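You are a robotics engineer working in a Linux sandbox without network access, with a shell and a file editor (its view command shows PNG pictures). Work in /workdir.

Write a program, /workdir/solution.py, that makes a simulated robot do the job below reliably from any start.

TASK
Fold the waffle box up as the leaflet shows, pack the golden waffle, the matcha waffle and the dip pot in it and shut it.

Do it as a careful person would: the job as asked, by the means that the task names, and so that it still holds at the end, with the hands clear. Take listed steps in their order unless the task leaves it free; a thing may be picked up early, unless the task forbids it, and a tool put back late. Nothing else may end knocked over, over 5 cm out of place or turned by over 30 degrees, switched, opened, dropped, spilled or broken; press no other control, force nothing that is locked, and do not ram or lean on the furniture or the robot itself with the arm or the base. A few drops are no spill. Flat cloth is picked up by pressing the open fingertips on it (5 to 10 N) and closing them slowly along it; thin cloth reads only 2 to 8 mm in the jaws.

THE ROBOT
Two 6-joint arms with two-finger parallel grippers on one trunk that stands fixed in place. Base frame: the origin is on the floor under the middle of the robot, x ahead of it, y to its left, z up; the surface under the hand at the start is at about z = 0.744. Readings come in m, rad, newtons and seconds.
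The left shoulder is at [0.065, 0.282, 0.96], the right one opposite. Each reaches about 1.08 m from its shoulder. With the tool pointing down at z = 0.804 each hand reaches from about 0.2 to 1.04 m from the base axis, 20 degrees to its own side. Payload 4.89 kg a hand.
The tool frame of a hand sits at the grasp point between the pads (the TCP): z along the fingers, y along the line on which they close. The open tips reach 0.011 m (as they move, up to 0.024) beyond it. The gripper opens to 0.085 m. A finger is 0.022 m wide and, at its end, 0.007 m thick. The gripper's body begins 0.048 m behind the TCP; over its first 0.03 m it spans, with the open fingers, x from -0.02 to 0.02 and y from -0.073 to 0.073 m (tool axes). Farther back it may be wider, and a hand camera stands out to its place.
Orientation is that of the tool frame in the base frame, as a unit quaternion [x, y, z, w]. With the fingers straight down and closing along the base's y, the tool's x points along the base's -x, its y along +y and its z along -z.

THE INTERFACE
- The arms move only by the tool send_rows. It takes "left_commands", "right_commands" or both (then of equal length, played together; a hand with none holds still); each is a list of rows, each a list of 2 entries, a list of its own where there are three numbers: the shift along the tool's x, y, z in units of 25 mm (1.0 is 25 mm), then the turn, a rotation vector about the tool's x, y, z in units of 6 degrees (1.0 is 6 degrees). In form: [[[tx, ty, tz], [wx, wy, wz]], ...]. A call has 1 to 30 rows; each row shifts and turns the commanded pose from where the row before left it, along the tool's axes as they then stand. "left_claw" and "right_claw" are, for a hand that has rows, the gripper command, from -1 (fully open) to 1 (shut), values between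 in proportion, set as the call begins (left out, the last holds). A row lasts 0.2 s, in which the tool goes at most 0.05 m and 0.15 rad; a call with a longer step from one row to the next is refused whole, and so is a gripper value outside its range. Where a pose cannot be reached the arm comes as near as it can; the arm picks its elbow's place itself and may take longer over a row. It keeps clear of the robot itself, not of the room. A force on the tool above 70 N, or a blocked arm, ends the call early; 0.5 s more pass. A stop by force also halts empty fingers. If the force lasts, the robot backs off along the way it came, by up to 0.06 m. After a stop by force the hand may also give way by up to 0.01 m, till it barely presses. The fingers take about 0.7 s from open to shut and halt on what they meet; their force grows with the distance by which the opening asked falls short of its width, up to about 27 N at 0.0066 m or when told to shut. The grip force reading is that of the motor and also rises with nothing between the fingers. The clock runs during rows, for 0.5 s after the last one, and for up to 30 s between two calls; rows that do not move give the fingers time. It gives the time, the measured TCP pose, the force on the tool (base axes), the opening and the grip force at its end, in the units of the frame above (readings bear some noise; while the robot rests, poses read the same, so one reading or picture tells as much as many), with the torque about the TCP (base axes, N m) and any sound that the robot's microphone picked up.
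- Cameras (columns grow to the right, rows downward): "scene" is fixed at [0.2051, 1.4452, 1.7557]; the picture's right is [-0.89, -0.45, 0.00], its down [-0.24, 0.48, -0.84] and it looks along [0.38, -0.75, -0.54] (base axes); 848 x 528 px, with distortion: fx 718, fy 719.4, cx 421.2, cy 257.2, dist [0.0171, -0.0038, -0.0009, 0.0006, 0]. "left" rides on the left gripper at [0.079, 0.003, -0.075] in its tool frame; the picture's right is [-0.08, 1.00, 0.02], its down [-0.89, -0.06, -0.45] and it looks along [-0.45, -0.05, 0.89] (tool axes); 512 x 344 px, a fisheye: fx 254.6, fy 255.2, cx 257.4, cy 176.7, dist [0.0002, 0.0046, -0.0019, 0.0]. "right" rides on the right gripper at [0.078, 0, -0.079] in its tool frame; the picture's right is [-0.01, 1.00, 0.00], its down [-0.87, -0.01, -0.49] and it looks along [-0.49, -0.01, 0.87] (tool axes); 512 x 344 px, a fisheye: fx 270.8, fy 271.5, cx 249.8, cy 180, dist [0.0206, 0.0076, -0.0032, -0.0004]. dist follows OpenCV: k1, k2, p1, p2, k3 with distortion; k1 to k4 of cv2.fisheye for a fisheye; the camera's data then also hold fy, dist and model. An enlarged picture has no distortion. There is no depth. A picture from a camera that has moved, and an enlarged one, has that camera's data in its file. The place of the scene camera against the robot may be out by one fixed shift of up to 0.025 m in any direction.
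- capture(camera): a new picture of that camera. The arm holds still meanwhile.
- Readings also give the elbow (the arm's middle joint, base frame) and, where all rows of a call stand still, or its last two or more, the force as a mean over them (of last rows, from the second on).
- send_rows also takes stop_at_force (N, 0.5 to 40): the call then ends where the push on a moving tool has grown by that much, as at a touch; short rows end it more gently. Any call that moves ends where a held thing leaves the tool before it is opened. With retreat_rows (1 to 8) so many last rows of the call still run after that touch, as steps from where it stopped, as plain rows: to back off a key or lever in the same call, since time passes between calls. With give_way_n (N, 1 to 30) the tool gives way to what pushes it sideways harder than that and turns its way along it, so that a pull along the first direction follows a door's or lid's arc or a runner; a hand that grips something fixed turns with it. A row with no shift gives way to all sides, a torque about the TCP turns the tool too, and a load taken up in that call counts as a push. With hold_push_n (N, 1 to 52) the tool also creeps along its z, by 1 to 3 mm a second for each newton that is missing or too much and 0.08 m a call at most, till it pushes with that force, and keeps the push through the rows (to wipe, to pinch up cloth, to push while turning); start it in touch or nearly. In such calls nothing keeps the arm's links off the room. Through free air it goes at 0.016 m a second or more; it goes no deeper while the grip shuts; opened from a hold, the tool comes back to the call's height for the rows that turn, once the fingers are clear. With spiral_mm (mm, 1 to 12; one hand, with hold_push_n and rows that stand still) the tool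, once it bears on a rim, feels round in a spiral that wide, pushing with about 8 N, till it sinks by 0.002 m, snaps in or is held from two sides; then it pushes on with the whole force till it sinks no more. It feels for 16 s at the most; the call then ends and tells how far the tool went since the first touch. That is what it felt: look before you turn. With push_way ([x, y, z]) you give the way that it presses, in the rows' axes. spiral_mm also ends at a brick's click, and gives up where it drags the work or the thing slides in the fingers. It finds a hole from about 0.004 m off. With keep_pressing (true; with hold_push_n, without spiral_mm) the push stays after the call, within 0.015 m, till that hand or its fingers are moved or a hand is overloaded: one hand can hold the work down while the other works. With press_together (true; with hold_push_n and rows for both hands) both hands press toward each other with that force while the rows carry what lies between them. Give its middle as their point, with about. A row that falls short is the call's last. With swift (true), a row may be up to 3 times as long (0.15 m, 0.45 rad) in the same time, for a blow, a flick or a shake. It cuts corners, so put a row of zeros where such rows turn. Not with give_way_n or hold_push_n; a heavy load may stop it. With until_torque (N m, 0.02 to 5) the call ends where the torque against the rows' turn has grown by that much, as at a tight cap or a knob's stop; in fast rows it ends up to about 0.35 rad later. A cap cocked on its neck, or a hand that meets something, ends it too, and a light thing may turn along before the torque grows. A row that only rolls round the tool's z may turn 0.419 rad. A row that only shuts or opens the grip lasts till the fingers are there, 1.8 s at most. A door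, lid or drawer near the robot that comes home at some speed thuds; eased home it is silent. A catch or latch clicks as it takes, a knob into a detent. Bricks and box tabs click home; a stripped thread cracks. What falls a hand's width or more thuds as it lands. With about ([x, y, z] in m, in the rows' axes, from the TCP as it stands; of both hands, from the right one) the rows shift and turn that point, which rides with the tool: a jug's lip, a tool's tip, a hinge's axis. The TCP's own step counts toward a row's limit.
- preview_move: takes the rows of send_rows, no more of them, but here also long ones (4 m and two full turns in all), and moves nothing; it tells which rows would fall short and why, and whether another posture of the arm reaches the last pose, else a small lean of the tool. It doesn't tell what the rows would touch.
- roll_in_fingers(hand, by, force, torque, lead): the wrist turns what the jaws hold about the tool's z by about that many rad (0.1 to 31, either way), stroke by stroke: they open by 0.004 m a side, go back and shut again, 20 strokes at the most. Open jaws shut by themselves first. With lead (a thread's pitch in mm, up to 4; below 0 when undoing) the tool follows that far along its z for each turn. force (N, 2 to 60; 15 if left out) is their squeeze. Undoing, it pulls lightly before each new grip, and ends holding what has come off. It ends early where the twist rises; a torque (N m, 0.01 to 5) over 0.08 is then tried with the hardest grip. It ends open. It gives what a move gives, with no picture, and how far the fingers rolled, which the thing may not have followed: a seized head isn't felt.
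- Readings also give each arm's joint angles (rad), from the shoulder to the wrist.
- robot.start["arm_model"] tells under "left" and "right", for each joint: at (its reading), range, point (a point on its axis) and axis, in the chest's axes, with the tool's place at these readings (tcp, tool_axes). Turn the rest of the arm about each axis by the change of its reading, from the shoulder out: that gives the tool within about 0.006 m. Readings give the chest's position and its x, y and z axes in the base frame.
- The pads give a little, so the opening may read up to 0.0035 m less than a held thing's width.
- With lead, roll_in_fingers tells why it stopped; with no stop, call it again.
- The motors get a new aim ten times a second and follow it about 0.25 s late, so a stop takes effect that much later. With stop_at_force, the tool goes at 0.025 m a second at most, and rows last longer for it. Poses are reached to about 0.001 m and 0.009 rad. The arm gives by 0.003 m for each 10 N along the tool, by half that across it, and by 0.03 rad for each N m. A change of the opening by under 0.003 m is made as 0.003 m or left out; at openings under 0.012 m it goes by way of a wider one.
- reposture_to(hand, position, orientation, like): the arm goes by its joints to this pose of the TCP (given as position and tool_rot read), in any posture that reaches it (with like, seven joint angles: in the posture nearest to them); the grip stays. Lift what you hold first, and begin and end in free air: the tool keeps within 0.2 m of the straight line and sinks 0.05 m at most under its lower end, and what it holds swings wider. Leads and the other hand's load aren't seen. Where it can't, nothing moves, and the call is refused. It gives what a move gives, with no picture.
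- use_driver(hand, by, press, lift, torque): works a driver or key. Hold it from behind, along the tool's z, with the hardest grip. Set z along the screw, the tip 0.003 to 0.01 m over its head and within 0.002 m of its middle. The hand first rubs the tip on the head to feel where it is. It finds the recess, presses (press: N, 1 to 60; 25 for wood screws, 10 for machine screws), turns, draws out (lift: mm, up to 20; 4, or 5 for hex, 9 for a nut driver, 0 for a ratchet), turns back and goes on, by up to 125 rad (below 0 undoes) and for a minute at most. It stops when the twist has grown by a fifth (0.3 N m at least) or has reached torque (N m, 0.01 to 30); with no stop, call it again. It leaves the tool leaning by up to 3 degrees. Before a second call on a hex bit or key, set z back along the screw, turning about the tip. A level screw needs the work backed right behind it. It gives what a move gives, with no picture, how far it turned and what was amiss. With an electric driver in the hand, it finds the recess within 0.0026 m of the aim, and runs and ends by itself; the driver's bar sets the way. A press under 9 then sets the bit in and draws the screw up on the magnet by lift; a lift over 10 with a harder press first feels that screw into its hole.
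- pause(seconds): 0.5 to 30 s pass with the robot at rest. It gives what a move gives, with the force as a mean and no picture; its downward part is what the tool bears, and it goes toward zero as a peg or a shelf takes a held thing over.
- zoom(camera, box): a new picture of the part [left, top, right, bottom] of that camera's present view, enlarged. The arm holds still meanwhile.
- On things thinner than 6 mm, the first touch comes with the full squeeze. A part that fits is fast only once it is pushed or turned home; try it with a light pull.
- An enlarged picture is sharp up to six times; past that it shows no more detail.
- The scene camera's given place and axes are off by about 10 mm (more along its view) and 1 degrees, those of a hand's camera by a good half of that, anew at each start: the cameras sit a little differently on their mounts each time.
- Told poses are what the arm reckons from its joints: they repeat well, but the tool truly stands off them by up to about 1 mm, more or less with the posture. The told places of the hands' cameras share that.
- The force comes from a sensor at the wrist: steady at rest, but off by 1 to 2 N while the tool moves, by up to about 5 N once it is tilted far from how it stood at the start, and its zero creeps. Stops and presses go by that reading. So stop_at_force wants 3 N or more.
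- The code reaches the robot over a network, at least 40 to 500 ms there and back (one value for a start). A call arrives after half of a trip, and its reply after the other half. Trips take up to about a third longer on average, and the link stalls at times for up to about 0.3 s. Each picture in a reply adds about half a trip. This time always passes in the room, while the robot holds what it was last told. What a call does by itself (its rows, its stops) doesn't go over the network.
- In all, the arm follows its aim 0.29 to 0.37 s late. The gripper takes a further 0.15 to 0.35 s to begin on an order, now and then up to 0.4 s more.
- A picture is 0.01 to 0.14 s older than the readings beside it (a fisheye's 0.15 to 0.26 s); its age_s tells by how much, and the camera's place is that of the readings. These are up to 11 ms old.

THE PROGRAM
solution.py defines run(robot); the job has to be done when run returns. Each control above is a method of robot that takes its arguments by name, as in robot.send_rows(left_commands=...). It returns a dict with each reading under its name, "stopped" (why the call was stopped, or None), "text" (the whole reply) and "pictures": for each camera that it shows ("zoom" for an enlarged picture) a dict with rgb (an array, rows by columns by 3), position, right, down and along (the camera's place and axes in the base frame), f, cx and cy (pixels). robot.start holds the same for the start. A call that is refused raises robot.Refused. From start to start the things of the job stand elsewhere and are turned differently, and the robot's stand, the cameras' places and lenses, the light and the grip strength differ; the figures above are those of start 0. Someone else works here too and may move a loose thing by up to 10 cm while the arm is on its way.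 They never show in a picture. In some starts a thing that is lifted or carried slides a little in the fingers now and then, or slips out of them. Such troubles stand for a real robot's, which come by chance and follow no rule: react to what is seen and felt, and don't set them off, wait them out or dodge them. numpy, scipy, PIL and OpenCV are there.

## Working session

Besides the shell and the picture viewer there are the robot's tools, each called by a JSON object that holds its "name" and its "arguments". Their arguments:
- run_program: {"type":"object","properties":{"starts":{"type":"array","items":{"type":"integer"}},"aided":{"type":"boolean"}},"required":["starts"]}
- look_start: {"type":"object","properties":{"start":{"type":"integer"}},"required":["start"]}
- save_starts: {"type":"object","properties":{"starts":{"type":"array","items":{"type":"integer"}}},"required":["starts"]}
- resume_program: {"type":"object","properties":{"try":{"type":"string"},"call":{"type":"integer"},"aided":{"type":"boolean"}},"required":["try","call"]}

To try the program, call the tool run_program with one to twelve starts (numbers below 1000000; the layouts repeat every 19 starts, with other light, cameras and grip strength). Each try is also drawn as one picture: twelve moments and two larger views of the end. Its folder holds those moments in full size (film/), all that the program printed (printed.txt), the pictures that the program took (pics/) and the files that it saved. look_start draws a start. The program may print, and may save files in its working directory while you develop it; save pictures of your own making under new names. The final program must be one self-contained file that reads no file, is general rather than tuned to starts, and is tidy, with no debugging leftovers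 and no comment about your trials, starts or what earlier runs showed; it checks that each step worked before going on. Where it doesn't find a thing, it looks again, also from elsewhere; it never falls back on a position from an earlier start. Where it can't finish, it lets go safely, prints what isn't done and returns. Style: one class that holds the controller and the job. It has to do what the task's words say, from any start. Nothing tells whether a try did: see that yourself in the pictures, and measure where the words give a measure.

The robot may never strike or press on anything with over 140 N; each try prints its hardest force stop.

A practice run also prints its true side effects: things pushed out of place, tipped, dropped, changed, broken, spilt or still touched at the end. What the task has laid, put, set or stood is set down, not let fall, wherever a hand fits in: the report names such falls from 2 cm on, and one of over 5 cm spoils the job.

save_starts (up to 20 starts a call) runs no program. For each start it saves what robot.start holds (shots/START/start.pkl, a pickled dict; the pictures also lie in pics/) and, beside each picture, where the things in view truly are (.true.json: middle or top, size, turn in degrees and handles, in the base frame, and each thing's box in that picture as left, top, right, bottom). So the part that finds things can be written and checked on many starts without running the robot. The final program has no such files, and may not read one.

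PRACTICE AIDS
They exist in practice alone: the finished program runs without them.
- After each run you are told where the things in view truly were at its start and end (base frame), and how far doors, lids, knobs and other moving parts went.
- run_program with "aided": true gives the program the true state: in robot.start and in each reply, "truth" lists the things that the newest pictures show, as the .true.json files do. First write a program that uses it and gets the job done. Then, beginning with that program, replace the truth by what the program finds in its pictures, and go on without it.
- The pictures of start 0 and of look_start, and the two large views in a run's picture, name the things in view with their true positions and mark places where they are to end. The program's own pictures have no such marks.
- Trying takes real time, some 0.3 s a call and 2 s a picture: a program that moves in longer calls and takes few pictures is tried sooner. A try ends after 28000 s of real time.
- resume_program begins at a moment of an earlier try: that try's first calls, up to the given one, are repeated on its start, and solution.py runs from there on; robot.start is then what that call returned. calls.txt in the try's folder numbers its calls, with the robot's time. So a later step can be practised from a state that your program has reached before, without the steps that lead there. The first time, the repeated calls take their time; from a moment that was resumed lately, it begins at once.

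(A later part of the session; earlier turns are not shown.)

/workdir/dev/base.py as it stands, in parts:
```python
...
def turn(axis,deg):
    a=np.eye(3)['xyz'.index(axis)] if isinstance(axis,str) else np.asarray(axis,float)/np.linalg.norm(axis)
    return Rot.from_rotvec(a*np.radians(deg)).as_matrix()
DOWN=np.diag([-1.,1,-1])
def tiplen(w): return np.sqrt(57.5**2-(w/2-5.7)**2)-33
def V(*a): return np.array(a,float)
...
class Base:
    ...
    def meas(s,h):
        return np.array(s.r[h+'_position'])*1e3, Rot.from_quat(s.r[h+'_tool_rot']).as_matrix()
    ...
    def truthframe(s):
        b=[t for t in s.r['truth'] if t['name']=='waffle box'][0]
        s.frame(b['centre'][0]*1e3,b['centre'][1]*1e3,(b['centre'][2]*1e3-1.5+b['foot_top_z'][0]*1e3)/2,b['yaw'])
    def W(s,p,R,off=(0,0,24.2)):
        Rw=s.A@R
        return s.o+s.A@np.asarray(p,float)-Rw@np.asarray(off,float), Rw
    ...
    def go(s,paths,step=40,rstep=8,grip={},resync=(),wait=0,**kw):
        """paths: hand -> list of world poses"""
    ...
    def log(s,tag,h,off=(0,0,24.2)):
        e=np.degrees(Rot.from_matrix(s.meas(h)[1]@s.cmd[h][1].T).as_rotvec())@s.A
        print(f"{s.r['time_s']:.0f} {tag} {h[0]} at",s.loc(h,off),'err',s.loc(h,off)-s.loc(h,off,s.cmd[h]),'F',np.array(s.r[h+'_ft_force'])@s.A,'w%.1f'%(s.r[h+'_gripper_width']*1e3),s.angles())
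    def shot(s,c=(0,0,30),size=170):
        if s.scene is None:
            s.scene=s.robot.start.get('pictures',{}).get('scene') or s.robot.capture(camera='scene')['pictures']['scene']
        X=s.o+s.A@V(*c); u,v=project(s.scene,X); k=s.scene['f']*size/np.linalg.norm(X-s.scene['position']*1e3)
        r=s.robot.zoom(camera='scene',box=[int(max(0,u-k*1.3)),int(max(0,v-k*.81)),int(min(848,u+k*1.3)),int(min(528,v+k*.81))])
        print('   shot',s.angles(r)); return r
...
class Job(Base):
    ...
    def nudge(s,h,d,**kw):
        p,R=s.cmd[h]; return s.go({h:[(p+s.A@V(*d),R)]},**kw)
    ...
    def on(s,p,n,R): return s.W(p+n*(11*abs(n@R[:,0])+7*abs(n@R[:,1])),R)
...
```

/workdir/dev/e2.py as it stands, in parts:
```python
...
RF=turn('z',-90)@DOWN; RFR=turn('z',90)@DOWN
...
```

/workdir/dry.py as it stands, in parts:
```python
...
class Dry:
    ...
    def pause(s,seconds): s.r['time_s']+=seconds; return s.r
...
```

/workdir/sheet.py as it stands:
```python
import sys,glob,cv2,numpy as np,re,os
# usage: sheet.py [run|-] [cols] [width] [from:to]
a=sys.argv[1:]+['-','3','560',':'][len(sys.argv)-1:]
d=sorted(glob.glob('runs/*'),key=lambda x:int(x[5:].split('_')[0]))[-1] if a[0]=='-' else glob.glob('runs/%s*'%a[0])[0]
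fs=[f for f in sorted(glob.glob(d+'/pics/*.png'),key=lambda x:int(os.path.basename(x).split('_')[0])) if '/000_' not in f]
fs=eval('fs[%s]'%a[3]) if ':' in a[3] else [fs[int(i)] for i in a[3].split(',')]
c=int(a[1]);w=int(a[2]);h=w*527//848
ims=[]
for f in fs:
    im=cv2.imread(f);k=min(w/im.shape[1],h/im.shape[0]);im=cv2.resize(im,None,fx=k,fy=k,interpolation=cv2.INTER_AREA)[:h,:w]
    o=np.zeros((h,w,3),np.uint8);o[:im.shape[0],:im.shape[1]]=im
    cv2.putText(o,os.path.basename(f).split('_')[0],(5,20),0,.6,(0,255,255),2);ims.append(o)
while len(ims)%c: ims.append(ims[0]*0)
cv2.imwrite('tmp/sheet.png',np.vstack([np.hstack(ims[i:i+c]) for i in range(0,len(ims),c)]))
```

View /workdir/start0/pics/000_scene.png

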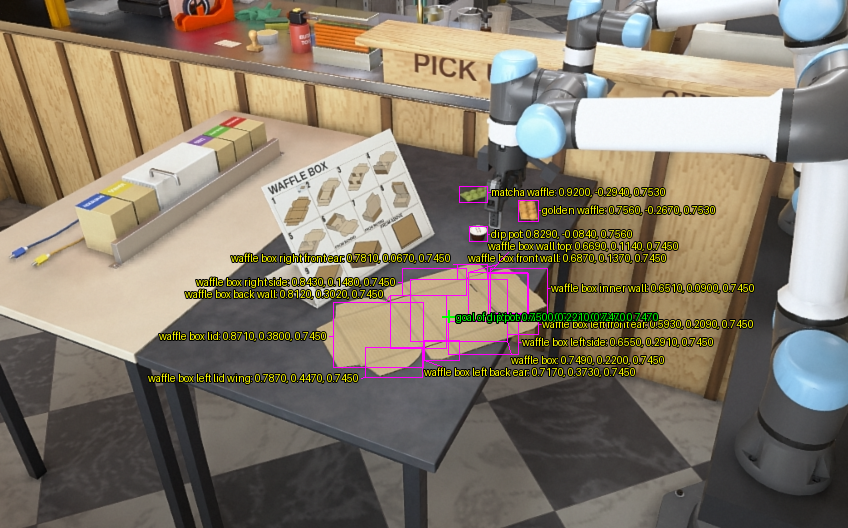

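```bash
cd /workdir && ls runs; for r in 033 034 036 038; do echo == $r; cat $(find runs/${r}_* -name log.txt) | cut -c1-230; done; ls tmp; ls runs/034_start9
```

```text
002_start0
003_start5
004_start11
005_start11
006_start11
007_start11
008_start16
008_start2
008_start30
008_start6
009_start16
009_start2
009_start30
009_start6
010_start11
010_start2
011_start9
012_start9
013_start9
014_start9
015_start9
016_start9
017_start9
018_start9
019_start28
019_start9
020_start9
021_start9
022_start9
023_start9
024_start9
025_start9
026_start9
027_start9
028_start9
029_start9
030_start9
031_start9
032_start9
033_start9
034_start9
035_start9
036_start9
037_start9
038_start9
== 033
473 up r at [ -2.4 -85.5  56.7] err [0. 0. 0.] F [-0.1  0.4  0.1] w0.0 box[0.  0.  1.2] y21 t0 LF=95.8 WT=82.1 FW=89.5 L=70.3 RLW=99.3 LLW=90.5 RS=88.8 LS=88.8 BW=90.5 RBE=90 LBE=90
475 push r at [  0.5 -69.9  61.4] err [ 0.5 -0.9  1.4] F [-0.8 -1.   2.4] w0.0 box[-0.9  0.4  1.2] y21 t0 LF=106.2 WT=81.8 FW=89.5 L=70.5 RLW=99.3 LLW=90.5 RS=88.8 LS=88.8 BW=90.4 RBE=89.9 LBE=89.9
476 dn l at [  0.5 -34.7  84.9] err [-0.2 -0.1  0.1] F [0.6 0.8 0.9] w0.0 box[-0.9  0.4  1.2] y21 t0 WT=81.8 LF=108 FW=89.5 L=75 RLW=99.3 LLW=90.5 RS=88.8 LS=88.8 BW=90.4 RBE=90 LBE=90
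478 back r at [  -0.1 -170.4  170.9] err [-0.1 -0.4  0.9] F [-1.1  0.8  0.1] w0.0 box[-0.9  0.4  1.2] y21 t0 L=75.5 LF=98.1 WT=81.8 FW=89.5 RLW=99.3 LLW=90.5 RS=88.8 LS=88.8 BW=90.3 RBE=89.8 LBE=89.8
480 dn l at [  1.  -37.2  74.2] err [ 0.3 -0.6 -0.6] F [-0.5 -0.5  0.5] w0.0 box[-0.9  0.4  1.2] y21 t0 L=80.1 LF=97 WT=81.8 FW=89.5 RLW=99.3 LLW=90.5 RS=88.8 LS=88.8 BW=90.5 RBE=90 LBE=90
481 dn l at [  1.1 -37.7  64.3] err [ 0.5 -0.1 -0.5] F [ 0.1 -0.7  0.6] w0.0 box[-0.9  0.4  1.2] y21 t0 L=85.5 WT=81.8 LF=95.7 FW=89.5 RLW=99.3 LLW=90.5 RS=89 LS=89 BW=90.4 RBE=89.9 LBE=89.9
482 dn l at [  0.8 -38.7  59.4] err [ 0.2 -0.1 -0.4] F [-0.4  0.5  0.8] w0.0 box[-0.9  0.4  1.2] y21 t0 WT=81.8 L=88.1 LF=95.6 FW=89.5 RLW=99.3 LLW=90.5 RS=89.1 LS=89.1 BW=90.5 RBE=90 LBE=90
483 dn l at [  0.6 -38.6  56.3] err [-0.  -0.1 -0.5] F [ 0.1 -0.6  0.7] w0.0 box[-0.9  0.4  1.2] y21 t0 WT=81.8 L=89.9 LF=95.6 FW=89.5 RLW=99.3 LLW=90.5 RS=89.2 LS=89.2 BW=90.4 RBE=90 LBE=90
484 dn l at [  0.6 -38.6  53.7] err [ 0.   0.  -0.1] F [ 0.7 -0.3  1.5] w0.0 box[-0.9  0.4  1.2] y21 t0 WT=81.8 L=91.4 LF=95.6 FW=89.5 RLW=99.3 LLW=90.5 RS=89.4 LS=89.4 BW=90.4 RBE=90 LBE=90
486 dn l at [  1.1 -38.8  51.5] err [ 0.4 -0.2  0.7] F [-0.4 -0.2  4.4] w0.0 box[-0.9  0.4  1.2] y21 t0 WT=81.8 L=92.3 LF=95.6 FW=89.5 RLW=99.3 LLW=90.5 RS=89.5 LS=89.5 BW=90.4 RBE=90 LBE=90
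487 dn l at [  1.1 -38.9  51.2] err [ 0.5 -0.3  4.4] F [-2.2  0.6 12.8] w0.0 box[-0.9  0.4  1.2] y21 t0 WT=81.8 L=92.3 LF=95.6 FW=89.5 RLW=99.3 LLW=90.5 RS=89.5 LS=89.5 BW=90.5 RBE=90 LBE=90
488 dn l at [  1.1 -38.8  51.1] err [ 0.5 -0.2  8.3] F [-4.   1.2 19.5] w0.0 box[-0.9  0.4  1.2] y21 t0 WT=81.8 L=92.3 LF=95.8 FW=89.5 RLW=99.3 LLW=90.5 RS=89.5 LS=89.5 BW=90.5 RBE=90 LBE=90
504 held l at [  1.  -38.7  50.9] err [ 0.3 -0.1  8.1] F [-3.3  0.9 18.8] w0.0 box[-0.9  0.4  1.2] y21 t0 WT=81.7 L=92.5 LF=98.2 FW=89.5 RLW=99.3 LLW=90.5 RS=89.6 LS=89.6 BW=90.5 RBE=90 LBE=90
505 up l at [  0.9 -38.7  52. ] err [ 0.3 -0.1 -0.8] F [-0.  -0.3  0.2] w0.0 box[-0.9  0.4  1.2] y21 t0 WT=81.7 L=92.3 LF=95.7 FW=89.5 RLW=99.3 LLW=90.5 RS=89.6 LS=89.6 BW=90.3 RBE=89.8 LBE=89.8
506 up l at [  1.1 -38.9  60.1] err [ 0.5 -0.3 -0.7] F [-0.1 -0.4 -0.2] w0.0 box[-0.9  0.4  1.2] y21 t0 WT=81.7 L=88.3 LF=95.6 FW=89.5 RLW=99.3 LLW=90.5 RS=89.6 LS=89.6 BW=90 RBE=89.6 LBE=89.6
507 up l at [  1.  -38.6  68. ] err [ 0.3  0.  -0.8] F [ 0.1 -0.5  0.2] w0.0 box[-0.9  0.4  1.2] y21 t0 L=85.4 WT=81.7 LF=95.6 FW=89.5 RLW=99.3 LLW=90.5 RS=89.6 LS=89.6 BW=88.6 RBE=89.5 LBE=89.5
509 up l at [  1.  -38.5  77.7] err [ 0.4  0.1 -1.1] F [-0.6 -0.1  0.2] w0.0 box[-0.9  0.4  1.2] y21 t0 LF=95.6 L=82.4 WT=81.7 FW=89.5 RLW=99.3 LLW=90.5 RS=89.6 LS=89.6 BW=86.8 RBE=89.4 LBE=89.4
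510 up l at [  0.8 -33.6  92.9] err [ 0.1 -0.  -0.9] F [-0.5 -0.4  0.6] w0.0 box[-0.9  0.4  1.2] y21 t0 LF=95.6 L=76.3 WT=81.7 FW=89.5 RLW=99.2 LLW=90.5 RS=89.6 LS=89.6 BW=86 RBE=89.4 LBE=89.4
511 up l at [  1.2 -13.8 152.8] err [ 0.5 -0.2 -1. ] F [-0.5 -0.8 -0.1] w0.0 box[-0.9  0.4  1.2] y21 t0 LF=95.6 L=56.9 RLW=99.2 LLW=90.5 WT=81.7 FW=89.5 RS=89.6 BW=79 LS=89.6 RBE=88.9 LBE=88.9
527 held l at [  1.1 -13.9 152.7] err [ 0.5 -0.3 -1.1] F [-0.6 -0.8 -0.2] w0.0 box[-0.9  0.4  1.2] y21 t0 LF=95.6 L=57 RLW=99.2 LLW=90.5 WT=81.7 FW=89.5 RS=89.6 BW=79 LS=89.6 RBE=88.9 LBE=88.9
   shot box[-0.9  0.4  1.2] y21 t0 LF=95.6 L=57 RLW=99.2 LLW=90.5 WT=81.7 FW=89.5 RS=89.6 BW=79 LS=89.6 RBE=88.9 LBE=88.9
== 034
382 flap l at [ -1.  299.7  88.4] err [-1.  -0.3 -1.6] F [ 1.1 -1.  -0.4] w30.1 box[0.  0.  1.2] y21 t0 LBE=83.4 LF=60 RBE=84.6 RLW=76.4 LS=88.8 RS=88.8 IW=97 WT=82.1 FW=89.5 RFE=89.6
388 top l at [-56.5 224.8  20. ] err [-0.4 -0.2 -0.8] F [-1.9 -1.2  1.3] w0.0 box[0.  0.  1.2] y21 t0 LF=60 LBE=83.4 RBE=84.6 RLW=76.4 LS=88.8 RS=88.8 IW=97 WT=82.1 FW=89.5 RFE=89.6
390 rel l at [-79.6 225.3  90. ] err [-0.2  0.3 -1.6] F [ 0.4 -0.9 -0.6] w0.0 box[0.  0.  1.2] y21 t0 LBE=83.4 RBE=84.6 RLW=76.4 LF=60 LS=88.8 RS=88.8 IW=97 WT=82.1 FW=89.5 RFE=89.6
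397 top l at [ 55.5 224.6  20.6] err [-0.5 -0.4 -0.2] F [ 1. -1.  2.] w0.0 box[0.  0.  1.2] y21 t0 RLW=153.3 LF=60 LBE=83.4 RBE=84.6 LS=88.8 RS=88.8 IW=97 WT=82.1 FW=89.5 RFE=89.6
399 rel l at [ 78.2 224.9  91.1] err [-1.3 -0.1 -0.5] F [ 0.7 -0.9 -0.2] w0.0 box[0.  0.  1.2] y21 t0 LBE=83.4 RLW=90.5 RBE=84.6 LF=60 LS=88.8 RS=88.8 IW=97 WT=82.1 FW=89.5 RFE=89.6
406 hold r at [  0.5 -66.4  62.7] err [1.5 0.6 5.7] F [-1.5 -0.1 12. ] w0.0 box[-1.3 -0.6  1.2] y21 t0 WT=82.1 FW=89.5 IW=97 RFE=89.6 RS=88.8 LF=60 LS=88.8 RBE=84.6 LBE=83.4 RLW=90.5
410 grip l at [-85.9 234.   26.2] err [-0.9 -1.  -1.8] F [-2.4  0.4  0.1] w2.9 box[-0.4 -0.9  1.2] y21 t0 WT=82.1 FW=89.5 IW=97 RFE=89.6 LF=60 RS=88.8 LS=88.8 LBE=83.4 RBE=84.6 RLW=90.5
415 up l at [-85.5 199.2 102.7] err [-0.5 -1.3 -1. ] F [ 0.8 -3.2 -1.7] w3.2 box[-0.7 -1.9  2.2] y21 t0 WT=82.2 FW=89.9 IW=97 RFE=89.9 LF=60 RS=88.9 LS=88.8 LBE=84.5 BW=29.4 RBE=84.7 RLW=90.5
417 open l at [-85.6 199.8 102.8] err [-0.6 -0.7 -0.9] F [ 0.2 -0.9 -0.2] w30.1 box[-0.7 -1.9  1.2] y21 t0 WT=82.2 FW=89.6 IW=97 RFE=89.6 LF=60 L=-1 RS=88.9 LS=88.8 LBE=84.5 BW=13.8 RBE=84.7 RLW=90.4
419 away l at [-85.4 196.  160.2] err [-0.4 -0.2 -1. ] F [ 1.2 -0.8 -0.1] w30.1 box[-0.7 -1.9  1.2] y21 t0 WT=82.2 FW=89.7 IW=97 RFE=89.6 RS=88.9 LS=88.8 LF=60 RBE=84.7 L=-1 LBE=84.5 BW=13.8 RLW=90.4
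426 b l at [ 0.6 27.3 86.9] err [ 0.6  0.3 -0.3] F [-1.6  2.2 -0.2] w0.0 box[-0.7 -1.9  1.2] y21 t0 WT=82.2 L=57.8 LF=59.9 FW=89.6 IW=97 RFE=89.6 BW=90.5 RLW=90.4 RBE=90 LBE=90 RS=88.9 LS=88.8
427 rup r at [ -0.2 -66.9  68.9] err [ 0.8  0.1 -0.1] F [-0.9 -0.2 -0.7] w0.0 box[-0.1 -3.2  1.2] y21 t0 L=57.1 WT=82.2 LF=58.7 IW=97 FW=89.5 RFE=89.6 BW=90.5 RLW=90.4 RBE=90 LBE=90 RS=88.9 LS=88.8
429 tuck r at [  0.4 -63.6  91.4] err [ 0.4 -2.8 -2.6] F [ 1.8 -6.  -6.3] w0.0 box[ 0.1 -5.4  1.2] y20 t0 L=50 LF=101.1 WT=82.2 IW=97 FW=89.5 BW=90.5 RLW=90.4 RFE=89.6 RBE=90.1 LBE=90.1 RS=88.9 LS=88.8
431 in r at [ -0.  -68.   61.6] err [-0.   0.8  5.1] F [-2.9  0.3  7.4] w0.0 box[ 0.1 -5.4  1.2] y20 t0 WT=83 L=61.9 LF=105.9 IW=96.2 FW=89.5 RFE=89.6 BW=90.5 RLW=90.4 RBE=90.1 LBE=90.1 RS=88.9 LS=88.8
431 in l at [ 1.2 21.6 82.4] err [ 1.2  2.3 13.3] F [-6.4  9.4 32.4] w0.0 box[ 0.1 -5.4  1.2] y20 t0 WT=83 L=61.9 LF=105.9 IW=96.2 FW=89.5 RFE=89.6 BW=90.5 RLW=90.4 RBE=90.1 LBE=90.1 RS=88.9 LS=88.8
433 back r at [  -0.  -169.8  169.5] err [-0.   0.2 -0.5] F [-1.   0.4  0.5] w0.0 box[  1.  -19.7   1.2] y20 t0 L=75.1 BW=87.1 LBE=89.4 RBE=89.4 RLW=90 LS=88.8 RS=88.9 LF=29.7 WT=83.1 IW=96.1 FW=89.5
435 dn l at [ 0.3 16.9 57.5] err [ 0.3 -0.5  1.9] F [-0.7 -1.9  5.8] w0.0 box[  1.  -19.7   1.2] y20 t0 L=87.7 BW=88.8 LBE=89.6 RBE=89.6 RLW=90 LS=89 RS=89 WT=83.1 IW=96.1 LF=29.5 FW=89.5
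436 dn l at [ 0.2 16.9 57.1] err [ 0.2 -0.6  4.5] F [-2.1 -0.5 12.4] w0.0 box[  1.  -19.7   1.2] y20 t0 L=88 BW=88.9 LBE=89.7 RBE=89.7 RLW=90 LS=89 RS=89 WT=83.1 IW=96.1 LF=25.6 FW=89.5
457 held l at [ 0.2 16.8 56.6] err [ 0.2 -0.7  4. ] F [-1.3 -1.3 11.8] w0.0 box[  1.  -19.7   1.2] y20 t0 L=88 BW=89.2 LBE=89.9 RBE=89.9 RLW=90 LS=89.1 RS=89.1 WT=83.1 IW=96.1 FW=89.5 LF=22
458 up l at [ 0.5 17.  59.9] err [ 0.5 -0.5 -0.7] F [ 0.6 -0.2  1. ] w0.0 box[  1.  -19.7   1.2] y20 t0 L=84.7 BW=89.2 LBE=89.6 RBE=89.6 RLW=90 LS=89.1 WT=83.1 RS=89.1 IW=96.1 LF=29.7 FW=89.5
459 up l at [ 0.3 17.4 64.8] err [ 0.3 -0.1 -0.8] F [ 0.8 -1.2  0.1] w0.0 box[  1.  -19.7   1.2] y20 t0 L=79.9 BW=89 LBE=89.5 RBE=89.5 RLW=90 LS=89.1 WT=83.1 RS=89.1 LF=29.7 IW=96.1 FW=89.5
460 up l at [  0.3  17.6 124.6] err [ 0.3  0.1 -1. ] F [ 0.1 -0.5  0.1] w0.0 box[  1.2 -21.9   1.2] y20 t0 L=55.8 LF=29.9 RLW=90 BW=75.1 LBE=88.5 RBE=88.5 WT=83.1 LS=89.1 RS=89.1 IW=96.1 FW=89.5 RFE=89.6
471 free l at [  0.3  17.6 124.5] err [ 0.3  0.1 -1.1] F [ 0.1 -0.6  0.4] w0.0 box[  1.2 -21.9   1.2] y20 t0 L=55.8 LF=29.9 RLW=90 BW=75.1 LBE=88.5 RBE=88.5 WT=83.1 LS=89.1 RS=89.1 IW=96.1 FW=89.5 RFE=89.6
482 free l at [  0.3  17.6 124.5] err [ 0.3  0.1 -1.1] F [ 0.2 -0.6  0.2] w0.0 box[  1.2 -21.9   1.2] y20 t0 L=55.8 LF=29.9 RLW=90 BW=75.1 LBE=88.5 RBE=88.5 WT=83.1 LS=89.1 RS=89.1 IW=96.1 FW=89.5 RFE=89.6
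492 free l at [  0.3  17.6 124.5] err [ 0.3  0.1 -1.1] F [ 0.1 -0.4  0.3] w0.0 box[  1.2 -21.9   1.2] y20 t0 L=55.8 LF=29.9 RLW=90 BW=75.1 LBE=88.5 RBE=88.5 WT=83 LS=89.1 RS=89.1 IW=96.1 FW=89.5 RFE=89.6
   shot box[  1.2 -21.9   1.2] y20 t0 L=55.8 LF=29.9 RLW=90 BW=75.1 LBE=88.5 RBE=88.5 WT=83 LS=89.1 RS=89.1 IW=96.1 FW=89.5 RFE=89.6
== 036
426 hold r at [-81.6 -66.6  61.9] err [1.4 0.4 7.9] F [-0.  -0.1 15.5] w0.0 box[0.  0.  1.2] y21 t0 WT=82.2 LS=88.8 FW=89.5 LF=60 LBE=84.4 L=-1 LLW=89.2 RLW=90.4 RS=88.9 BW=13.8 RBE=84.7
428 k0 l at [  0.3 227.6  14.4] err [ 0.3  2.4 -0.3] F [1.9 5.9 0.9] w85.6 box[0.  0.  1.2] y21 t0 L=-1 LF=90.6 LLW=89.2 WT=82.2 RLW=90.4 LS=88.8 FW=89.5 BW=11.2 LBE=84.4 RBE=84.7 RS=88.9
430 k1 l at [  0.8 166.9 114.2] err [0.8 3.3 2.4] F [0.7 8.2 8.5] w85.6 box[-0.6 -7.3  1.2] y20 t0 LF=62.5 L=15.7 LS=89 WT=84.1 LLW=89.2 RLW=90.4 FW=90.5 BW=33 LBE=84.3 RBE=84.5 RS=89
432 k2 l at [ -1.1  62.  161.9] err [-1.1  0.2 -0.8] F [-0.6  0.2  0.7] w85.1 box[-0.6 -7.3  1.2] y20 t0 LF=60.4 L=15.2 LS=89 WT=84.1 FW=90.5 LLW=89.2 RLW=90.4 LBE=88 BW=68.9 RBE=88 RS=89
434 l60 l at [ -1.7 -69.1 102.2] err [-1.7  0.  -0.8] F [ 1.7  0.4 -0.1] w85.1 box[-0.6 -7.3  1.2] y20 t0 LF=60.3 WT=84.1 LLW=89.2 L=56.9 LS=89 FW=90.5 RLW=90.4 RS=89 LBE=90 BW=90.5 RBE=90
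435 l68 l at [ -1.  -49.1  76.8] err [-1.  -0.2 -0. ] F [ 0.8 -1.8  1.2] w85.6 box[-0.6 -7.3  1.2] y20 t0 LF=60.5 WT=84.1 L=67.3 LLW=89.2 FW=90.5 LS=89 RLW=90.4 RS=89 BW=88 LBE=89.5 RBE=89.5
437 tuck l at [ -1.8 -70.3  79.3] err [-1.8 -0.3 -0.7] F [ 1.4 -2.4  1.1] w85.1 box[-0.6 -7.3  1.2] y20 t0 LF=92.8 L=68.9 WT=84.1 LLW=89.1 FW=90.5 LS=89 RLW=90.4 RS=89 BW=84.7 LBE=89.2 RBE=89.2
438 tuck l at [ -1.8 -62.7  79.6] err [-1.8 -0.7 -0.4] F [-0.3 -2.5  0.8] w85.1 box[-0.6 -7.3  1.2] y20 t0 L=67.9 LF=103.7 WT=84.1 LLW=89 FW=90.5 LS=89 RLW=90.4 BW=84.5 RS=89 LBE=89.2 RBE=89.2
439 tuck l at [ -1.8 -58.5  79.5] err [-1.8 -0.5 -0.5] F [ 0.5 -3.9  1.5] w85.1 box[-0.6 -7.3  1.2] y20 t0 L=67.6 LF=109.2 WT=84.1 LLW=89 LS=89 RLW=90.4 FW=90.5 BW=84.4 RS=89 LBE=89.2 RBE=89.2
440 in l at [ -1.5 -60.8  75.8] err [-1.5 -0.8 -0.2] F [ 1.1 -2.9  0.8] w85.1 box[-0.6 -7.3  1.2] y20 t0 L=69 LF=107.6 WT=84.1 LLW=89 FW=90.5 RLW=90.1 LS=89 BW=84.7 RS=89 LBE=89.2 RBE=89.2
441 in l at [ -1.3 -60.9  71.2] err [-1.3 -0.9 -0.8] F [ 3.1 -3.2  0.9] w85.1 box[-0.6 -7.3  1.2] y20 t0 L=70.5 LF=108.5 WT=84.1 LLW=89 FW=90.5 RLW=90 LS=89 BW=85 RS=89 LBE=89.2 RBE=89.2
443 in l at [ -1.5 -60.2  68.5] err [-1.5 -0.2  0.5] F [ 1.4 -2.2  3.8] w86.1 box[-0.6 -7.3  1.2] y20 t0 L=71.4 LF=110 WT=84.1 LLW=89 FW=90.5 RLW=90 LS=89 BW=85.2 RS=89 LBE=89.2 RBE=89.2
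444 in l at [ -1.  -69.   64.7] err [-1.   3.   2.7] F [-3.5  6.6 10.8] w85.6 box[ 0.3 -7.6  1.2] y20 t0 L=73 LF=120.5 WT=84.2 FW=90.1 LLW=89 LS=89 RLW=90 RS=89 BW=90.5 LBE=90.1 RBE=90.1
   !! reach,gap,q6 margins [220.3   7.1 146.1]
445 in l at [   3.8 -107.5   65.5] err [3.8 7.5 6.5] F [11.3 19.7 18.7] w85.6 box[  6.3 -42.1   1.2] y4 t0 LF=138.8 L=82 WT=86.8 FW=89.5 LLW=89.4 LS=89 RLW=89.9 RS=89 BW=87 RBE=89.4 LBE=89.4
   !! reach,gap,q6 margins [220.3   9.8 146.1]
446 in l at [   4.  -107.5   64.8] err [4.  7.5 9.8] F [ 9.5 18.4 25.3] w85.6 box[  6.3 -42.1   1.2] y4 t0 LF=138.7 L=82 WT=86.8 FW=89.5 LLW=89.4 LS=89 RLW=89.9 RS=89 BW=87 RBE=89.4 LBE=89.4
467 held l at [  5.5 -65.7  52.4] err [ 5.5  7.3 11.8] F [11.  16.3 24.7] w85.6 box[  7.3 -42.4   1.2] y4 t0 LF=138.9 L=82.5 WT=86.8 FW=89.5 LLW=89.5 LS=89 RLW=89.9 RS=89 BW=86.7 RBE=89.4 LBE=89.4
   !! reach,gap,q6 margins [219.6   9.6 146.1]
468 up l at [  3.6 -68.1  54. ] err [3.6 4.9 5.4] F [10.5 12.1 13.8] w85.6 box[  7.3 -42.4   1.2] y4 t0 LF=138.9 L=82.5 WT=86.8 FW=89.5 LLW=89.5 LS=89 RLW=89.9 RS=89 BW=86.7 RBE=89.4 LBE=89.4
   !! reach,gap,q6 margins [218.8   9.7 146.1]
470 up l at [  1.2 -70.2  55.6] err [1.2 2.8 2. ] F [6.5 5.4 6.9] w85.6 box[  7.3 -42.4   1.2] y3 t0 LF=139.2 L=82.3 WT=86.9 FW=89.5 LLW=89.7 LS=89 RLW=89.9 RS=89 BW=86.7 RBE=89.4 LBE=89.4
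   !! reach,gap,q6 margins [194.5   7.7 146.1]
471 up l at [ -1.2 -72.9 152.3] err [-1.2  0.1 -1.2] F [ 0.6 -0.4 -0.5] w85.1 box[  3.3 -52.7   1.2] y5 t0 LF=83.5 LS=89 WT=86.9 LLW=89.2 FW=89.5 L=55.8 RLW=89.9 LBE=88.1 BW=69.1 RS=89 RBE=88.1
486 free l at [ -1.2 -72.8 152.3] err [-1.2  0.2 -1.2] F [ 0.5 -0.6 -0.2] w85.1 box[  2.  -53.3   1.2] y6 t0 LF=83.4 L=56.2 RLW=89.9 LLW=89.2 WT=86.9 FW=89.5 RS=89 LS=89 BW=68.2 RBE=88 LBE=88
496 free l at [ -1.1 -72.8 152.3] err [-1.1  0.1 -1.2] F [ 0.4 -0.8 -0.3] w85.1 box[  2.  -53.3   1.2] y6 t0 LF=83.4 L=56.2 RLW=89.9 LLW=89.2 WT=86.9 FW=89.5 RS=89 LS=89 BW=68.2 RBE=88 LBE=88
507 free l at [ -1.1 -72.8 152.3] err [-1.1  0.1 -1.2] F [ 0.4 -0.8 -0.2] w85.1 box[  2.  -53.3   1.2] y6 t0 LF=83.4 L=56.2 RLW=89.9 LLW=89.2 WT=86.9 FW=89.5 RS=89 LS=89 BW=68.2 RBE=88 LBE=88
   shot box[  2.  -53.3   1.2] y6 t0 LF=83.4 L=56.2 RLW=89.9 LLW=89.2 WT=86.9 IW=92.3 FW=89.5 RS=89 LS=89 BW=68.2 RBE=88
== 038
436 open l at [-0.5 39.3 91.8] err [-0.5 -0.7 -0.2] F [-2.3  1.  -2.5] w75.2 box[   4.8 -118.6    1.2] y21 t0 L=28.6 LF=58.6 WT=82.2 LLW=89.2 RLW=90.4 BW=49.8 FW=89.5 LBE=86.2 RBE=86.2 LS=88.8 RS=88.8
   !! reach,gap,q6 margins [290.3   0.8 153.1]
438 b l at [-1.1 40.4 55.6] err [-1.1 -0.8  0.4] F [-1.5  1.5 -1.5] w74.9 box[   0.7 -118.1    1.2] y21 t0 L=29.1 LF=46.8 LLW=89.2 BW=51.1 RLW=90.4 LBE=86.4 RBE=86.4 LS=88.8 RS=88.8 WT=82.2 FW=89.5
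   !! reach,gap,q6 margins [75.3  0.4 72.6]
440 tuck r at [ -0.3 -67.1  80.9] err [-0.3 -0.2  0. ] F [-1.5 -0.2  0.6] w0.0 box[   0.7 -118.1    1.2] y21 t0 L=29.1 BW=50.9 LBE=86.3 RBE=86.3 LLW=89.2 RLW=90.4 WT=82.2 LS=88.8 RS=88.8 FW=89.5 LF=46.8
440  l at [-0.9 40.7 55.6] err [-0.9 -0.6  0.4] F [-1.2  0.2 -1.2] w75.2 box[   0.7 -118.1    1.2] y21 t0 L=29.1 BW=50.9 LBE=86.3 RBE=86.3 LLW=89.2 RLW=90.4 WT=82.2 LS=88.8 RS=88.8 FW=89.5 LF=46.8
442 in r at [  0.4 -70.4  61.1] err [ 0.4 -0.1  0.5] F [-1.2  0.2  1.2] w0.0 box[   1.9 -120.7    1.2] y21 t0 L=30 BW=53.5 LBE=86.6 RBE=86.6 LS=88.8 WT=82.2 RS=88.8 LLW=89.2 RLW=90.4 FW=89.5 LF=46.9
442 in l at [-0.6 39.  49.9] err [-0.6 -1.1 -0.4] F [-1.2  0.6 -0.9] w75.2 box[   1.9 -120.7    1.2] y21 t0 L=30 BW=53.5 LBE=86.6 RBE=86.6 LS=88.8 WT=82.2 RS=88.8 LLW=89.2 RLW=90.4 FW=89.5 LF=46.9
443 back r at [   0.4 -170.4  170.1] err [ 0.4 -0.4  0.1] F [-1.4  0.4 -0.2] w0.0 box[   1.5 -121.6    1.2] y21 t0 L=30.1 BW=53.4 LBE=86.6 LLW=89.2 RBE=86.6 RLW=90.4 WT=82.2 LF=46.9 FW=89.5 LS=88.8 RS=88.8
445 dn l at [-0.9 39.  41.1] err [-0.9 -0.8  0.1] F [ 0.1 -0.  -0.1] w75.2 box[   1.8 -129.2    1.2] y21 t0 L=31.4 BW=56.7 LBE=86.9 RBE=86.9 LLW=89.1 WT=82.2 RLW=90.4 LF=47.1 FW=89.5 LS=88.8 RS=88.8
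446 dn l at [-0.5 39.1 37.8] err [-0.5 -1.  -0.6] F [-0.1  0.6  0.1] w75.2 box[   1.3 -133.3    1.2] y21 t0 L=31.5 BW=56.7 LBE=86.9 RBE=86.9 WT=82.2 LLW=89.1 RLW=90.4 LF=47.1 FW=89.5 LS=88.8 RS=88.8
467 held l at [-0.6 39.1 37.7] err [-0.6 -1.  -0.7] F [-0.1  0.6  0.1] w75.2 box[   1.3 -133.3    1.2] y21 t0 L=31.4 BW=56.7 LBE=86.9 RBE=86.9 WT=82.2 LLW=89.1 RLW=90.4 LF=47.1 FW=89.5 LS=88.8 RS=88.8
468 up l at [-1.5 42.4 42.7] err [-1.5 -0.7 -0.7] F [ 0.7 -0.5 -0.4] w75.2 box[   1.3 -133.3    1.2] y21 t0 L=31.3 BW=55.1 LBE=86.8 RBE=86.8 LLW=89.1 WT=82.2 RLW=90.4 LF=47.1 FW=89.5 LS=88.8 RS=88.8
469 up l at [-1.  45.3 47.8] err [-1.  -0.8 -0.6] F [ 0.6 -0.  -0.8] w75.2 box[   2.2 -133.7    1.2] y21 t0 L=30.9 BW=53.8 LBE=86.6 LLW=89.1 RBE=86.6 RLW=90.4 WT=82.2 LF=47.1 FW=89.5 LS=88.8 RS=88.8
471 up l at [ -0.4 105.7 177.9] err [-0.4 -0.5 -0.5] F [ 0.5 -0.6 -0.1] w75.2 box[   2.2 -133.7    1.2] y21 t0 LF=47.1 WT=82.2 L=27.2 FW=89.5 LLW=89.1 RLW=90.4 LS=88.8 RS=88.8 LBE=85.4 RBE=85.4 BW=43.2
483 free l at [ -0.5 105.4 177.7] err [-0.5 -0.8 -0.7] F [-0.3 -0.3 -0.2] w75.2 box[   2.2 -133.7    1.2] y21 t0 LF=47.1 L=27.2 LLW=89.1 RLW=90.4 LS=88.8 WT=82.2 FW=89.5 LBE=85.4 BW=43.2 RBE=85.4 RS=88.8
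494 free l at [ -0.5 105.4 177.7] err [-0.5 -0.8 -0.7] F [-0.3 -0.3 -0.2] w75.2 box[   2.2 -133.7    1.2] y21 t0 LF=47.1 L=27.2 LLW=89.1 RLW=90.4 LS=88.8 WT=82.2 FW=89.5 LBE=85.4 BW=43.2 RBE=85.4 RS=88.8
505 free l at [ -0.5 105.4 177.7] err [-0.5 -0.8 -0.7] F [-0.3 -0.2  0. ] w75.2 box[   2.2 -133.7    1.2] y21 t0 LF=47.1 L=27.2 LLW=89.1 RLW=90.4 LS=88.8 WT=82.2 FW=89.5 LBE=85.4 BW=43.2 RBE=85.4 RS=88.8
   shot box[   2.2 -133.7    1.2] y21 t0 LF=47.1 L=27.2 LLW=89.1 RLW=90.4 LS=88.8 WT=82.2 IW=97 FW=89.5 LBE=85.4 BW=43.2 RBE=85.4
blank.png
g.png
g.py
geo.py
lay.py
log.txt
m0.png
m1.png
m2.png
m3.png
mont.py
r.py
sheet.png
top.png
top.py
calls.txt
film
film.png
log.txt
pics
printed.txt
solution.py
```

```bash
cd /workdir && ls runs/002_start0/pics | head -30; tail -25 runs/034_start9/calls.txt | cut -c1-150; sed -n '/^def run/,$p' runs/034_start9/solution.py
```

```text
000_left.json
000_left.png
000_right.json
000_right.png
000_scene.json
000_scene.png
001_zoom.json
001_zoom.png
002_zoom.json
002_zoom.png
003_zoom.json
003_zoom.png
004_zoom.json
004_zoom.png
005_zoom.json
005_zoom.png
006_zoom.json
006_zoom.png
172 401.3 s send_rows
173 403.9 s send_rows
174 405.7 s send_rows
175 407.7 s send_rows
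176 410.3 s send_rows
177 415.1 s send_rows
178 417.4 s send_rows
179 418.8 s send_rows
180 422.0 s send_rows
181 425.7 s send_rows
182 426.9 s send_rows
183 429.3 s send_rows
184 430.9 s send_rows
185 432.9 s send_rows
186 434.8 s send_rows
187 436.0 s send_rows
188 456.6 s pause
189 457.8 s send_rows
190 459.1 s send_rows
191 460.5 s send_rows
192 471.1 s pause
193 481.8 s pause
194 492.4 s pause
195 492.6 s capture
196 492.8 s zoom
def run(robot):
    s=Job(robot); s.truthframe()
    s.go({L:[s.W((0,285,45),DOWN),s.W((0,300,90),DOWN),s.W((0,300,90),RF)]}); s.log('flap',L)
    for sx in (-1,1):
        s.go({L:[s.W((sx*115,225,90),RF),s.W((sx*115,225,90),RF),s.W((sx*115,225,36),RF)]},grip={L:0})
        u=V(sx,0,0); Z=V(0,0,1); H=V(sx*86.8,225,1.5)
        def at(a,r=36):
            t=np.radians(a); n=u*np.sin(t)-Z*np.cos(t); return s.on(H+r*(u*np.cos(t)+Z*np.sin(t))+1.5*n,n,RF)
        s.go({L:[at(a) for a in np.linspace(80,155,9)]},wait=2); s.log('top',L)
        s.go({L:[at(150),at(130,40),at(110,55),at(100,90)]},wait=2); s.log('rel',L)
    s.release(R)
    RH=turn('x',45)@RFR
    s.go({R:[s.W((0,-90,120),RH),s.W((0,-66,70),RH)],L:[s.W((-85,240,90),RF)]},grip={L:40})
    s.go({R:[s.W((-1,-67,57),RH)]},step=4,wait=1); s.log('hold',R)
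    Q=turn('x',-25)@RF
    def G(a,p=V(-85,235,28)):
        T=turn('x',a); H=V(0,76.5,1.5); return s.W(H+T@(p-H),T@Q)
    s.go({L:[G(0,V(-85,260,80)),G(0)]})
    s.go({L:[G(0)]},grip={L:0},wait=4); s.log('grip',L)
    s.go({L:[G(a) for a in list(range(0,61,10))+[50,40,30]]},wait=1); s.log('up',L)
    s.go({L:[G(30)]},grip={L:30},wait=4); s.log('open',L)
    s.go({L:[G(30,V(-85,260,80))]},wait=1); s.log('away',L)
    e=lambda a:V(0,np.cos(np.radians(a)),np.sin(np.radians(a)))
    def C(b,l,tilt,r,gap=0): return s.W(V(0,76.5,1.5)+53.2*e(b)+r*e(b+l)+(1.5+gap)*e(b+l-90),turn('x',tilt)@RF,(-11,0,24.2))
    def D(b,l,q,r): return s.W(V(0,76.5,1.5)+53.2*e(b)+142.9*e(b+l)+r*e(b+l+q)+1.5*e(b+l+q-90),RH,(-11,0,24.2))
    s.go({L:[s.W((0,260,180),turn('x',-20)@RF),s.W((0,320,110),turn('x',-50)@RF),C(17,0,-50,170,15),C(17,0,-50,125,15)]},grip={L:0})
    s.go({L:[C(b,0,-50,125) for b in (25,40,55)]+[C(70,0,-45,115),C(85,5,-40,100)]+[C(90,l,t,r) for l,t,r in ((15,-35,90),(30,-30,80),(45,-25,70),(60,-20,70))]},wait=1); s.log('b',L)
    s.nudge(R,(0,0,12),wait=1); s.log('rup',R)
    s.go({R:[s.W((0,-110,72),RH),D(90,60,50,25)]+[D(90,60,q,25) for q in (70,90,110)]},wait=1); s.log('tuck',R)
    s.go({R:[D(90,l,110,25) for l in (65,70,76)],L:[C(90,l,-15,70) for l in (65,70,77)]},wait=1); s.log('in',R); s.log('in',L)
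    s.go({R:[s.W((0,-100,70),RH),s.W((0,-170,170),RH)]},wait=1); s.log('back',R)
    s.go({L:[C(90,l,-3,70) for l in (80,85,90)]},wait=1); s.log('dn',L)
    for i in range(4):
        s.nudge(L,(0,0,-3),wait=1); s.log('dn',L)
        if s.force(L)[2]>8: break
    s.r=robot.pause(seconds=20); s.log('held',L)
    for d in [(0,0,8),(0,0,5),(0,0,60)]:
        s.nudge(L,d,wait=1); s.log('up',L)
    for i in range(3): s.r=robot.pause(seconds=10); s.log('free',L)
    s.shot((0,0,60),160)
```

```bash
cd /workdir && python3 sheet.py 002 2 800 0:4
```

```text
(no output)
```

View /workdir/tmp/sheet.png

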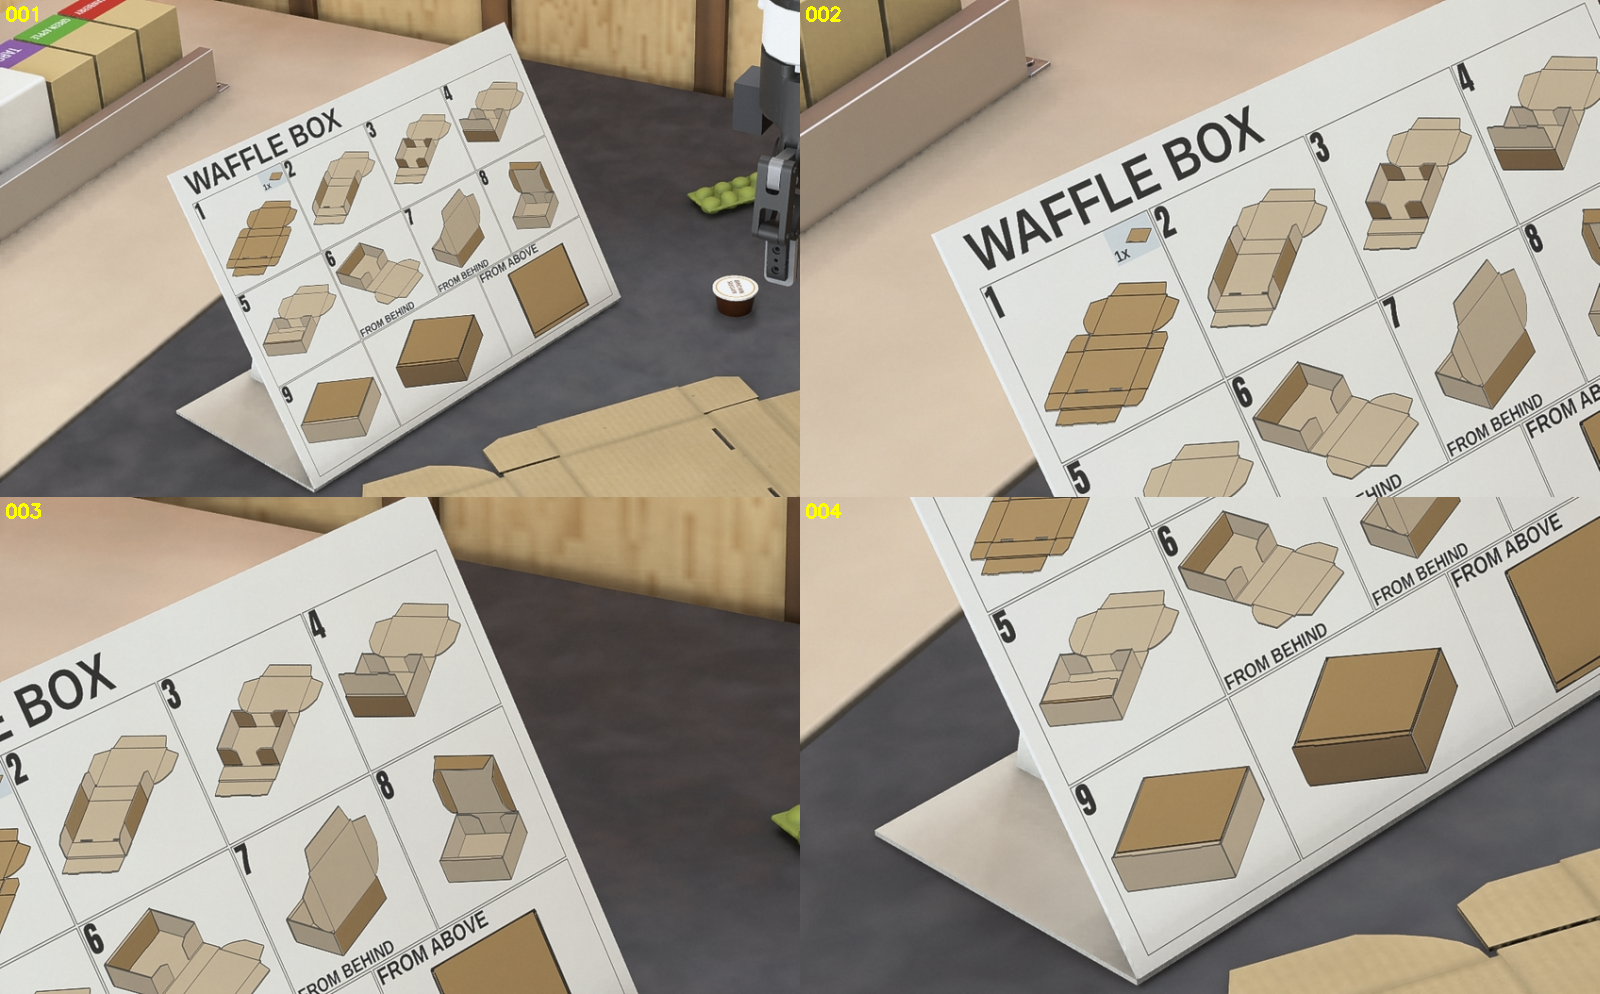

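```bash
cd /workdir && cat > dev/r.py <<'EOF'
def run(robot):
    s=Job(robot); s.truthframe(); w=75
    RH=turn('x',45)@RFR
    e=lambda a:V(0,np.cos(np.radians(a)),np.sin(np.radians(a)))
    def D(l,q,r=28): return s.on(V(0,76.2,54.7)+142.9*e(90+l)+r*e(90+l+q)+1.5*e(l+q),e(l+q),RH)
    def S(l,b=12,bw=90):
        f=np.radians(90-l); t=np.degrees(f+np.arcsin(b*np.cos(f)/w))
        T=turn('x',bw-90); H=V(0,76.5,1.5)
        return s.W(H+T@(V(0,78.3,56.2-b)-H),T@turn('x',-t)@DOWN,(0,w/2,tiplen(w)))
    s.go({L:[s.W((0,90,130),turn('x',-45)@RF),s.W((0,170,130),turn('x',-50)@RF),s.W((0,220,130),turn('x',-50)@RF)]},wait=1); s.log('away',L)
    s.go({L:[s.W((0,220,110),turn('x',-55)@DOWN)]},grip={L:w},wait=2); s.log('open',L)
    s.shot((0,50,60),200)
    s.truthframe()
    def U(b,l,t,r=70): return s.W(V(0,76.5,1.5)+53.2*e(b)+r*e(b+l)+1.5*e(b+l-90),turn('x',-t)@DOWN,(0,-w/2-7,tiplen(w)))
    s.go({L:[U(45,15,62),U(60,25,60),U(80,30,58)]},wait=1); s.log('u',L)
    s.go({L:[S(45),S(55)]},wait=1); s.log('s55',L)
    s.shot((0,0,60),160)
    s.nudge(R,(0,0,12),wait=2); s.cmd[R]=s.meas(R); s.log('rup',R)
    s.go({R:[s.W((0,-120,72),RH),s.W((0,-120,125),RH)]}); s.log('round',R)
    s.truthframe()
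    s.go({L:[S(68)]},wait=1); s.log('b',L)
    s.shot((0,0,60),160)
    s.truthframe()
    s.go({R:[D(68,q) for q in (40,55,70,90,108)],L:[S(68)]},wait=1); s.log('tuck',R); s.log('',L)
    s.go({R:[D(l,108) for l in (72,76)],L:[S(l) for l in (72,76)]},wait=1); s.log('in',R); s.log('in',L)
    s.go({R:[s.W((0,-100,75),RH),s.W((0,-170,170),RH)]},wait=1); s.log('back',R)
    s.go({L:[S(l) for l in (80,85,90)]},wait=1); s.log('dn',L)
    s.go({L:[S(94)]},wait=1); s.log('dn',L)
    s.r=robot.pause(seconds=20); s.log('held',L)
    for d in [(0,3,5),(0,3,5),(0,60,130)]:
        s.nudge(L,d,wait=1); s.log('up',L)
    s.nudge(R,(-150,0,0))
    for i in range(3): s.r=robot.pause(seconds=10); s.log('free',L)
    s.shot((0,0,60),160)
EOF
cat dev/base.py dev/e2.py dev/r.py > solution.py
```

```text
(no output)
```

{"name": "resume_program", "arguments": {"try": "034_start9", "call": 181, "aided": true}}

```text
start 9: the program ran to its end; ended at 508 s after 25 calls; force stops 0; side effects: none; picture: runs/039_start9/film.png
truly, at the start (base frame, m): waffle box middle [0.703, 0.255, 0.742], turned 20.0 degrees; golden waffle middle [1.013, -0.119, 0.751], turned -70.0 degrees; waffle box inside top [0.703, 0.257, 0.744], turned 20.0 degrees; matcha waffle middle [0.846, -0.094, 0.751], turned 73.0 degrees; dip pot middle [0.951, 0.035, 0.752], turned 44.0 degrees; waffle box left lid wing middle [0.532, 0.41, 0.742], turned to 0.0 degrees (shut 90.0, open 0.0); waffle box left back ear middle [0.557, 0.311, 0.742], turned to 0.0 degrees (shut 90.0, open 0.0); waffle box lid middle [0.634, 0.444, 0.742], turned to 0.0 degrees (shut 90.0, open 0.0); waffle box back wall middle [0.667, 0.352, 0.742], turned to -0.0 degrees (shut 90.0, open 0.0); waffle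 box left side middle [0.592, 0.215, 0.742], turned to -0.0 degrees (shut 90.0, open 0.0); waffle box lid flap middle [0.601, 0.532, 0.742], turned to 0.0 degrees (shut 90.0, open 0.0); waffle box right lid wing middle [0.733, 0.484, 0.742], turned to 0.0 degrees (shut 90.0, open 0.0); waffle box right back ear middle [0.778, 0.392, 0.742], turned to 0.0 degrees (shut 90.0, open 0.0); waffle box right side middle [0.814, 0.296, 0.742], turned to -0.0 degrees (shut 90.0, open 0.0); waffle box left front ear middle [0.628, 0.118, 0.742], turned to -0.0 degrees (shut 90.0, open 0.0); waffle box front wall middle [0.739, 0.158, 0.742], turned to -0.0 degrees (shut 90.0, open 0.0)
truly, at the end (base frame, m): waffle box middle [0.707, 0.243, 0.742], turned 21.0 degrees; golden waffle middle [1.013, -0.119, 0.751], turned -70.0 degrees; matcha waffle middle [0.846, -0.094, 0.751], turned 73.0 degrees; dip pot middle [0.951, 0.035, 0.752], turned 44.0 degrees; waffle box back wall middle [0.68, 0.316, 0.769], turned to 87.8 degrees (shut 90.0, open 0.0); waffle box lid middle [0.704, 0.25, 0.793], turned to 94.0 degrees (shut 90.0, open 0.0); waffle box left back ear middle [0.623, 0.29, 0.769], turned to 89.5 degrees (shut 90.0, open 0.0); waffle box right back ear middle [0.739, 0.334, 0.769], turned to 89.5 degrees (shut 90.0, open 0.0); waffle box left front ear middle [0.674, 0.153, 0.769], turned to 89.6 degrees (shut 90.0, open 0.0); waffle box left lid wing middle [0.624, 0.217, 0.773], turned to 89.2 degrees (shut 90.0, open 0.0); waffle box right lid wing middle [0.787, 0.278, 0.773], turned to 90.4 degrees (shut 90.0, open 0.0); waffle box left side middle [0.621, 0.211, 0.769], turned to 89.6 degrees (shut 90.0, open 0.0); waffle box right side middle [0.793,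 0.276, 0.769], turned to 89.6 degrees (shut 90.0, open 0.0); waffle box wall top middle [0.733, 0.175, 0.796], turned to 82.2 degrees (shut 90.0, open 0.0); waffle box front wall middle [0.734, 0.171, 0.769], turned to 89.5 degrees (shut 90.0, open 0.0); waffle box inner wall middle [0.731, 0.178, 0.77], turned to 97.0 degrees (shut 90.0, open 0.0)
truly, parts that move: waffle box left lid wing turns from 90 (shut) to 0 (open) degrees: 0 at the start, 0 to 89.2 on the way, 89.2 at the end; waffle box left back ear turns from 90 (shut) to 0 (open) degrees: 0 at the start, 0 to 91.2 on the way, 89.5 at the end; waffle box lid turns from 90 (shut) to 0 (open) degrees: 0 at the start, -1 to 94 on the way, 94 at the end; waffle box back wall turns from 90 (shut) to 0 (open) degrees: -0 at the start, -0 to 90.5 on the way, 87.8 at the end; waffle box left side turns from 90 (shut) to 0 (open) degrees: -0 at the start, -0 to 89.6 on the way, 89.6 at the end; waffle box lid flap turns from 90 (shut) to 0 (open) degrees: 0 at the start, 0 to 96.9 on the way, 85.8 at the end; waffle box right lid wing turns from 90 (shut) to 0 (open) degrees: 0 at the start, 0 to 90.4 on the way, 90.4 at the end; waffle box right back ear turns from 90 (shut) to 0 (open) degrees: 0 at the start, 0 to 91.2 on the way, 89.5 at the end
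```

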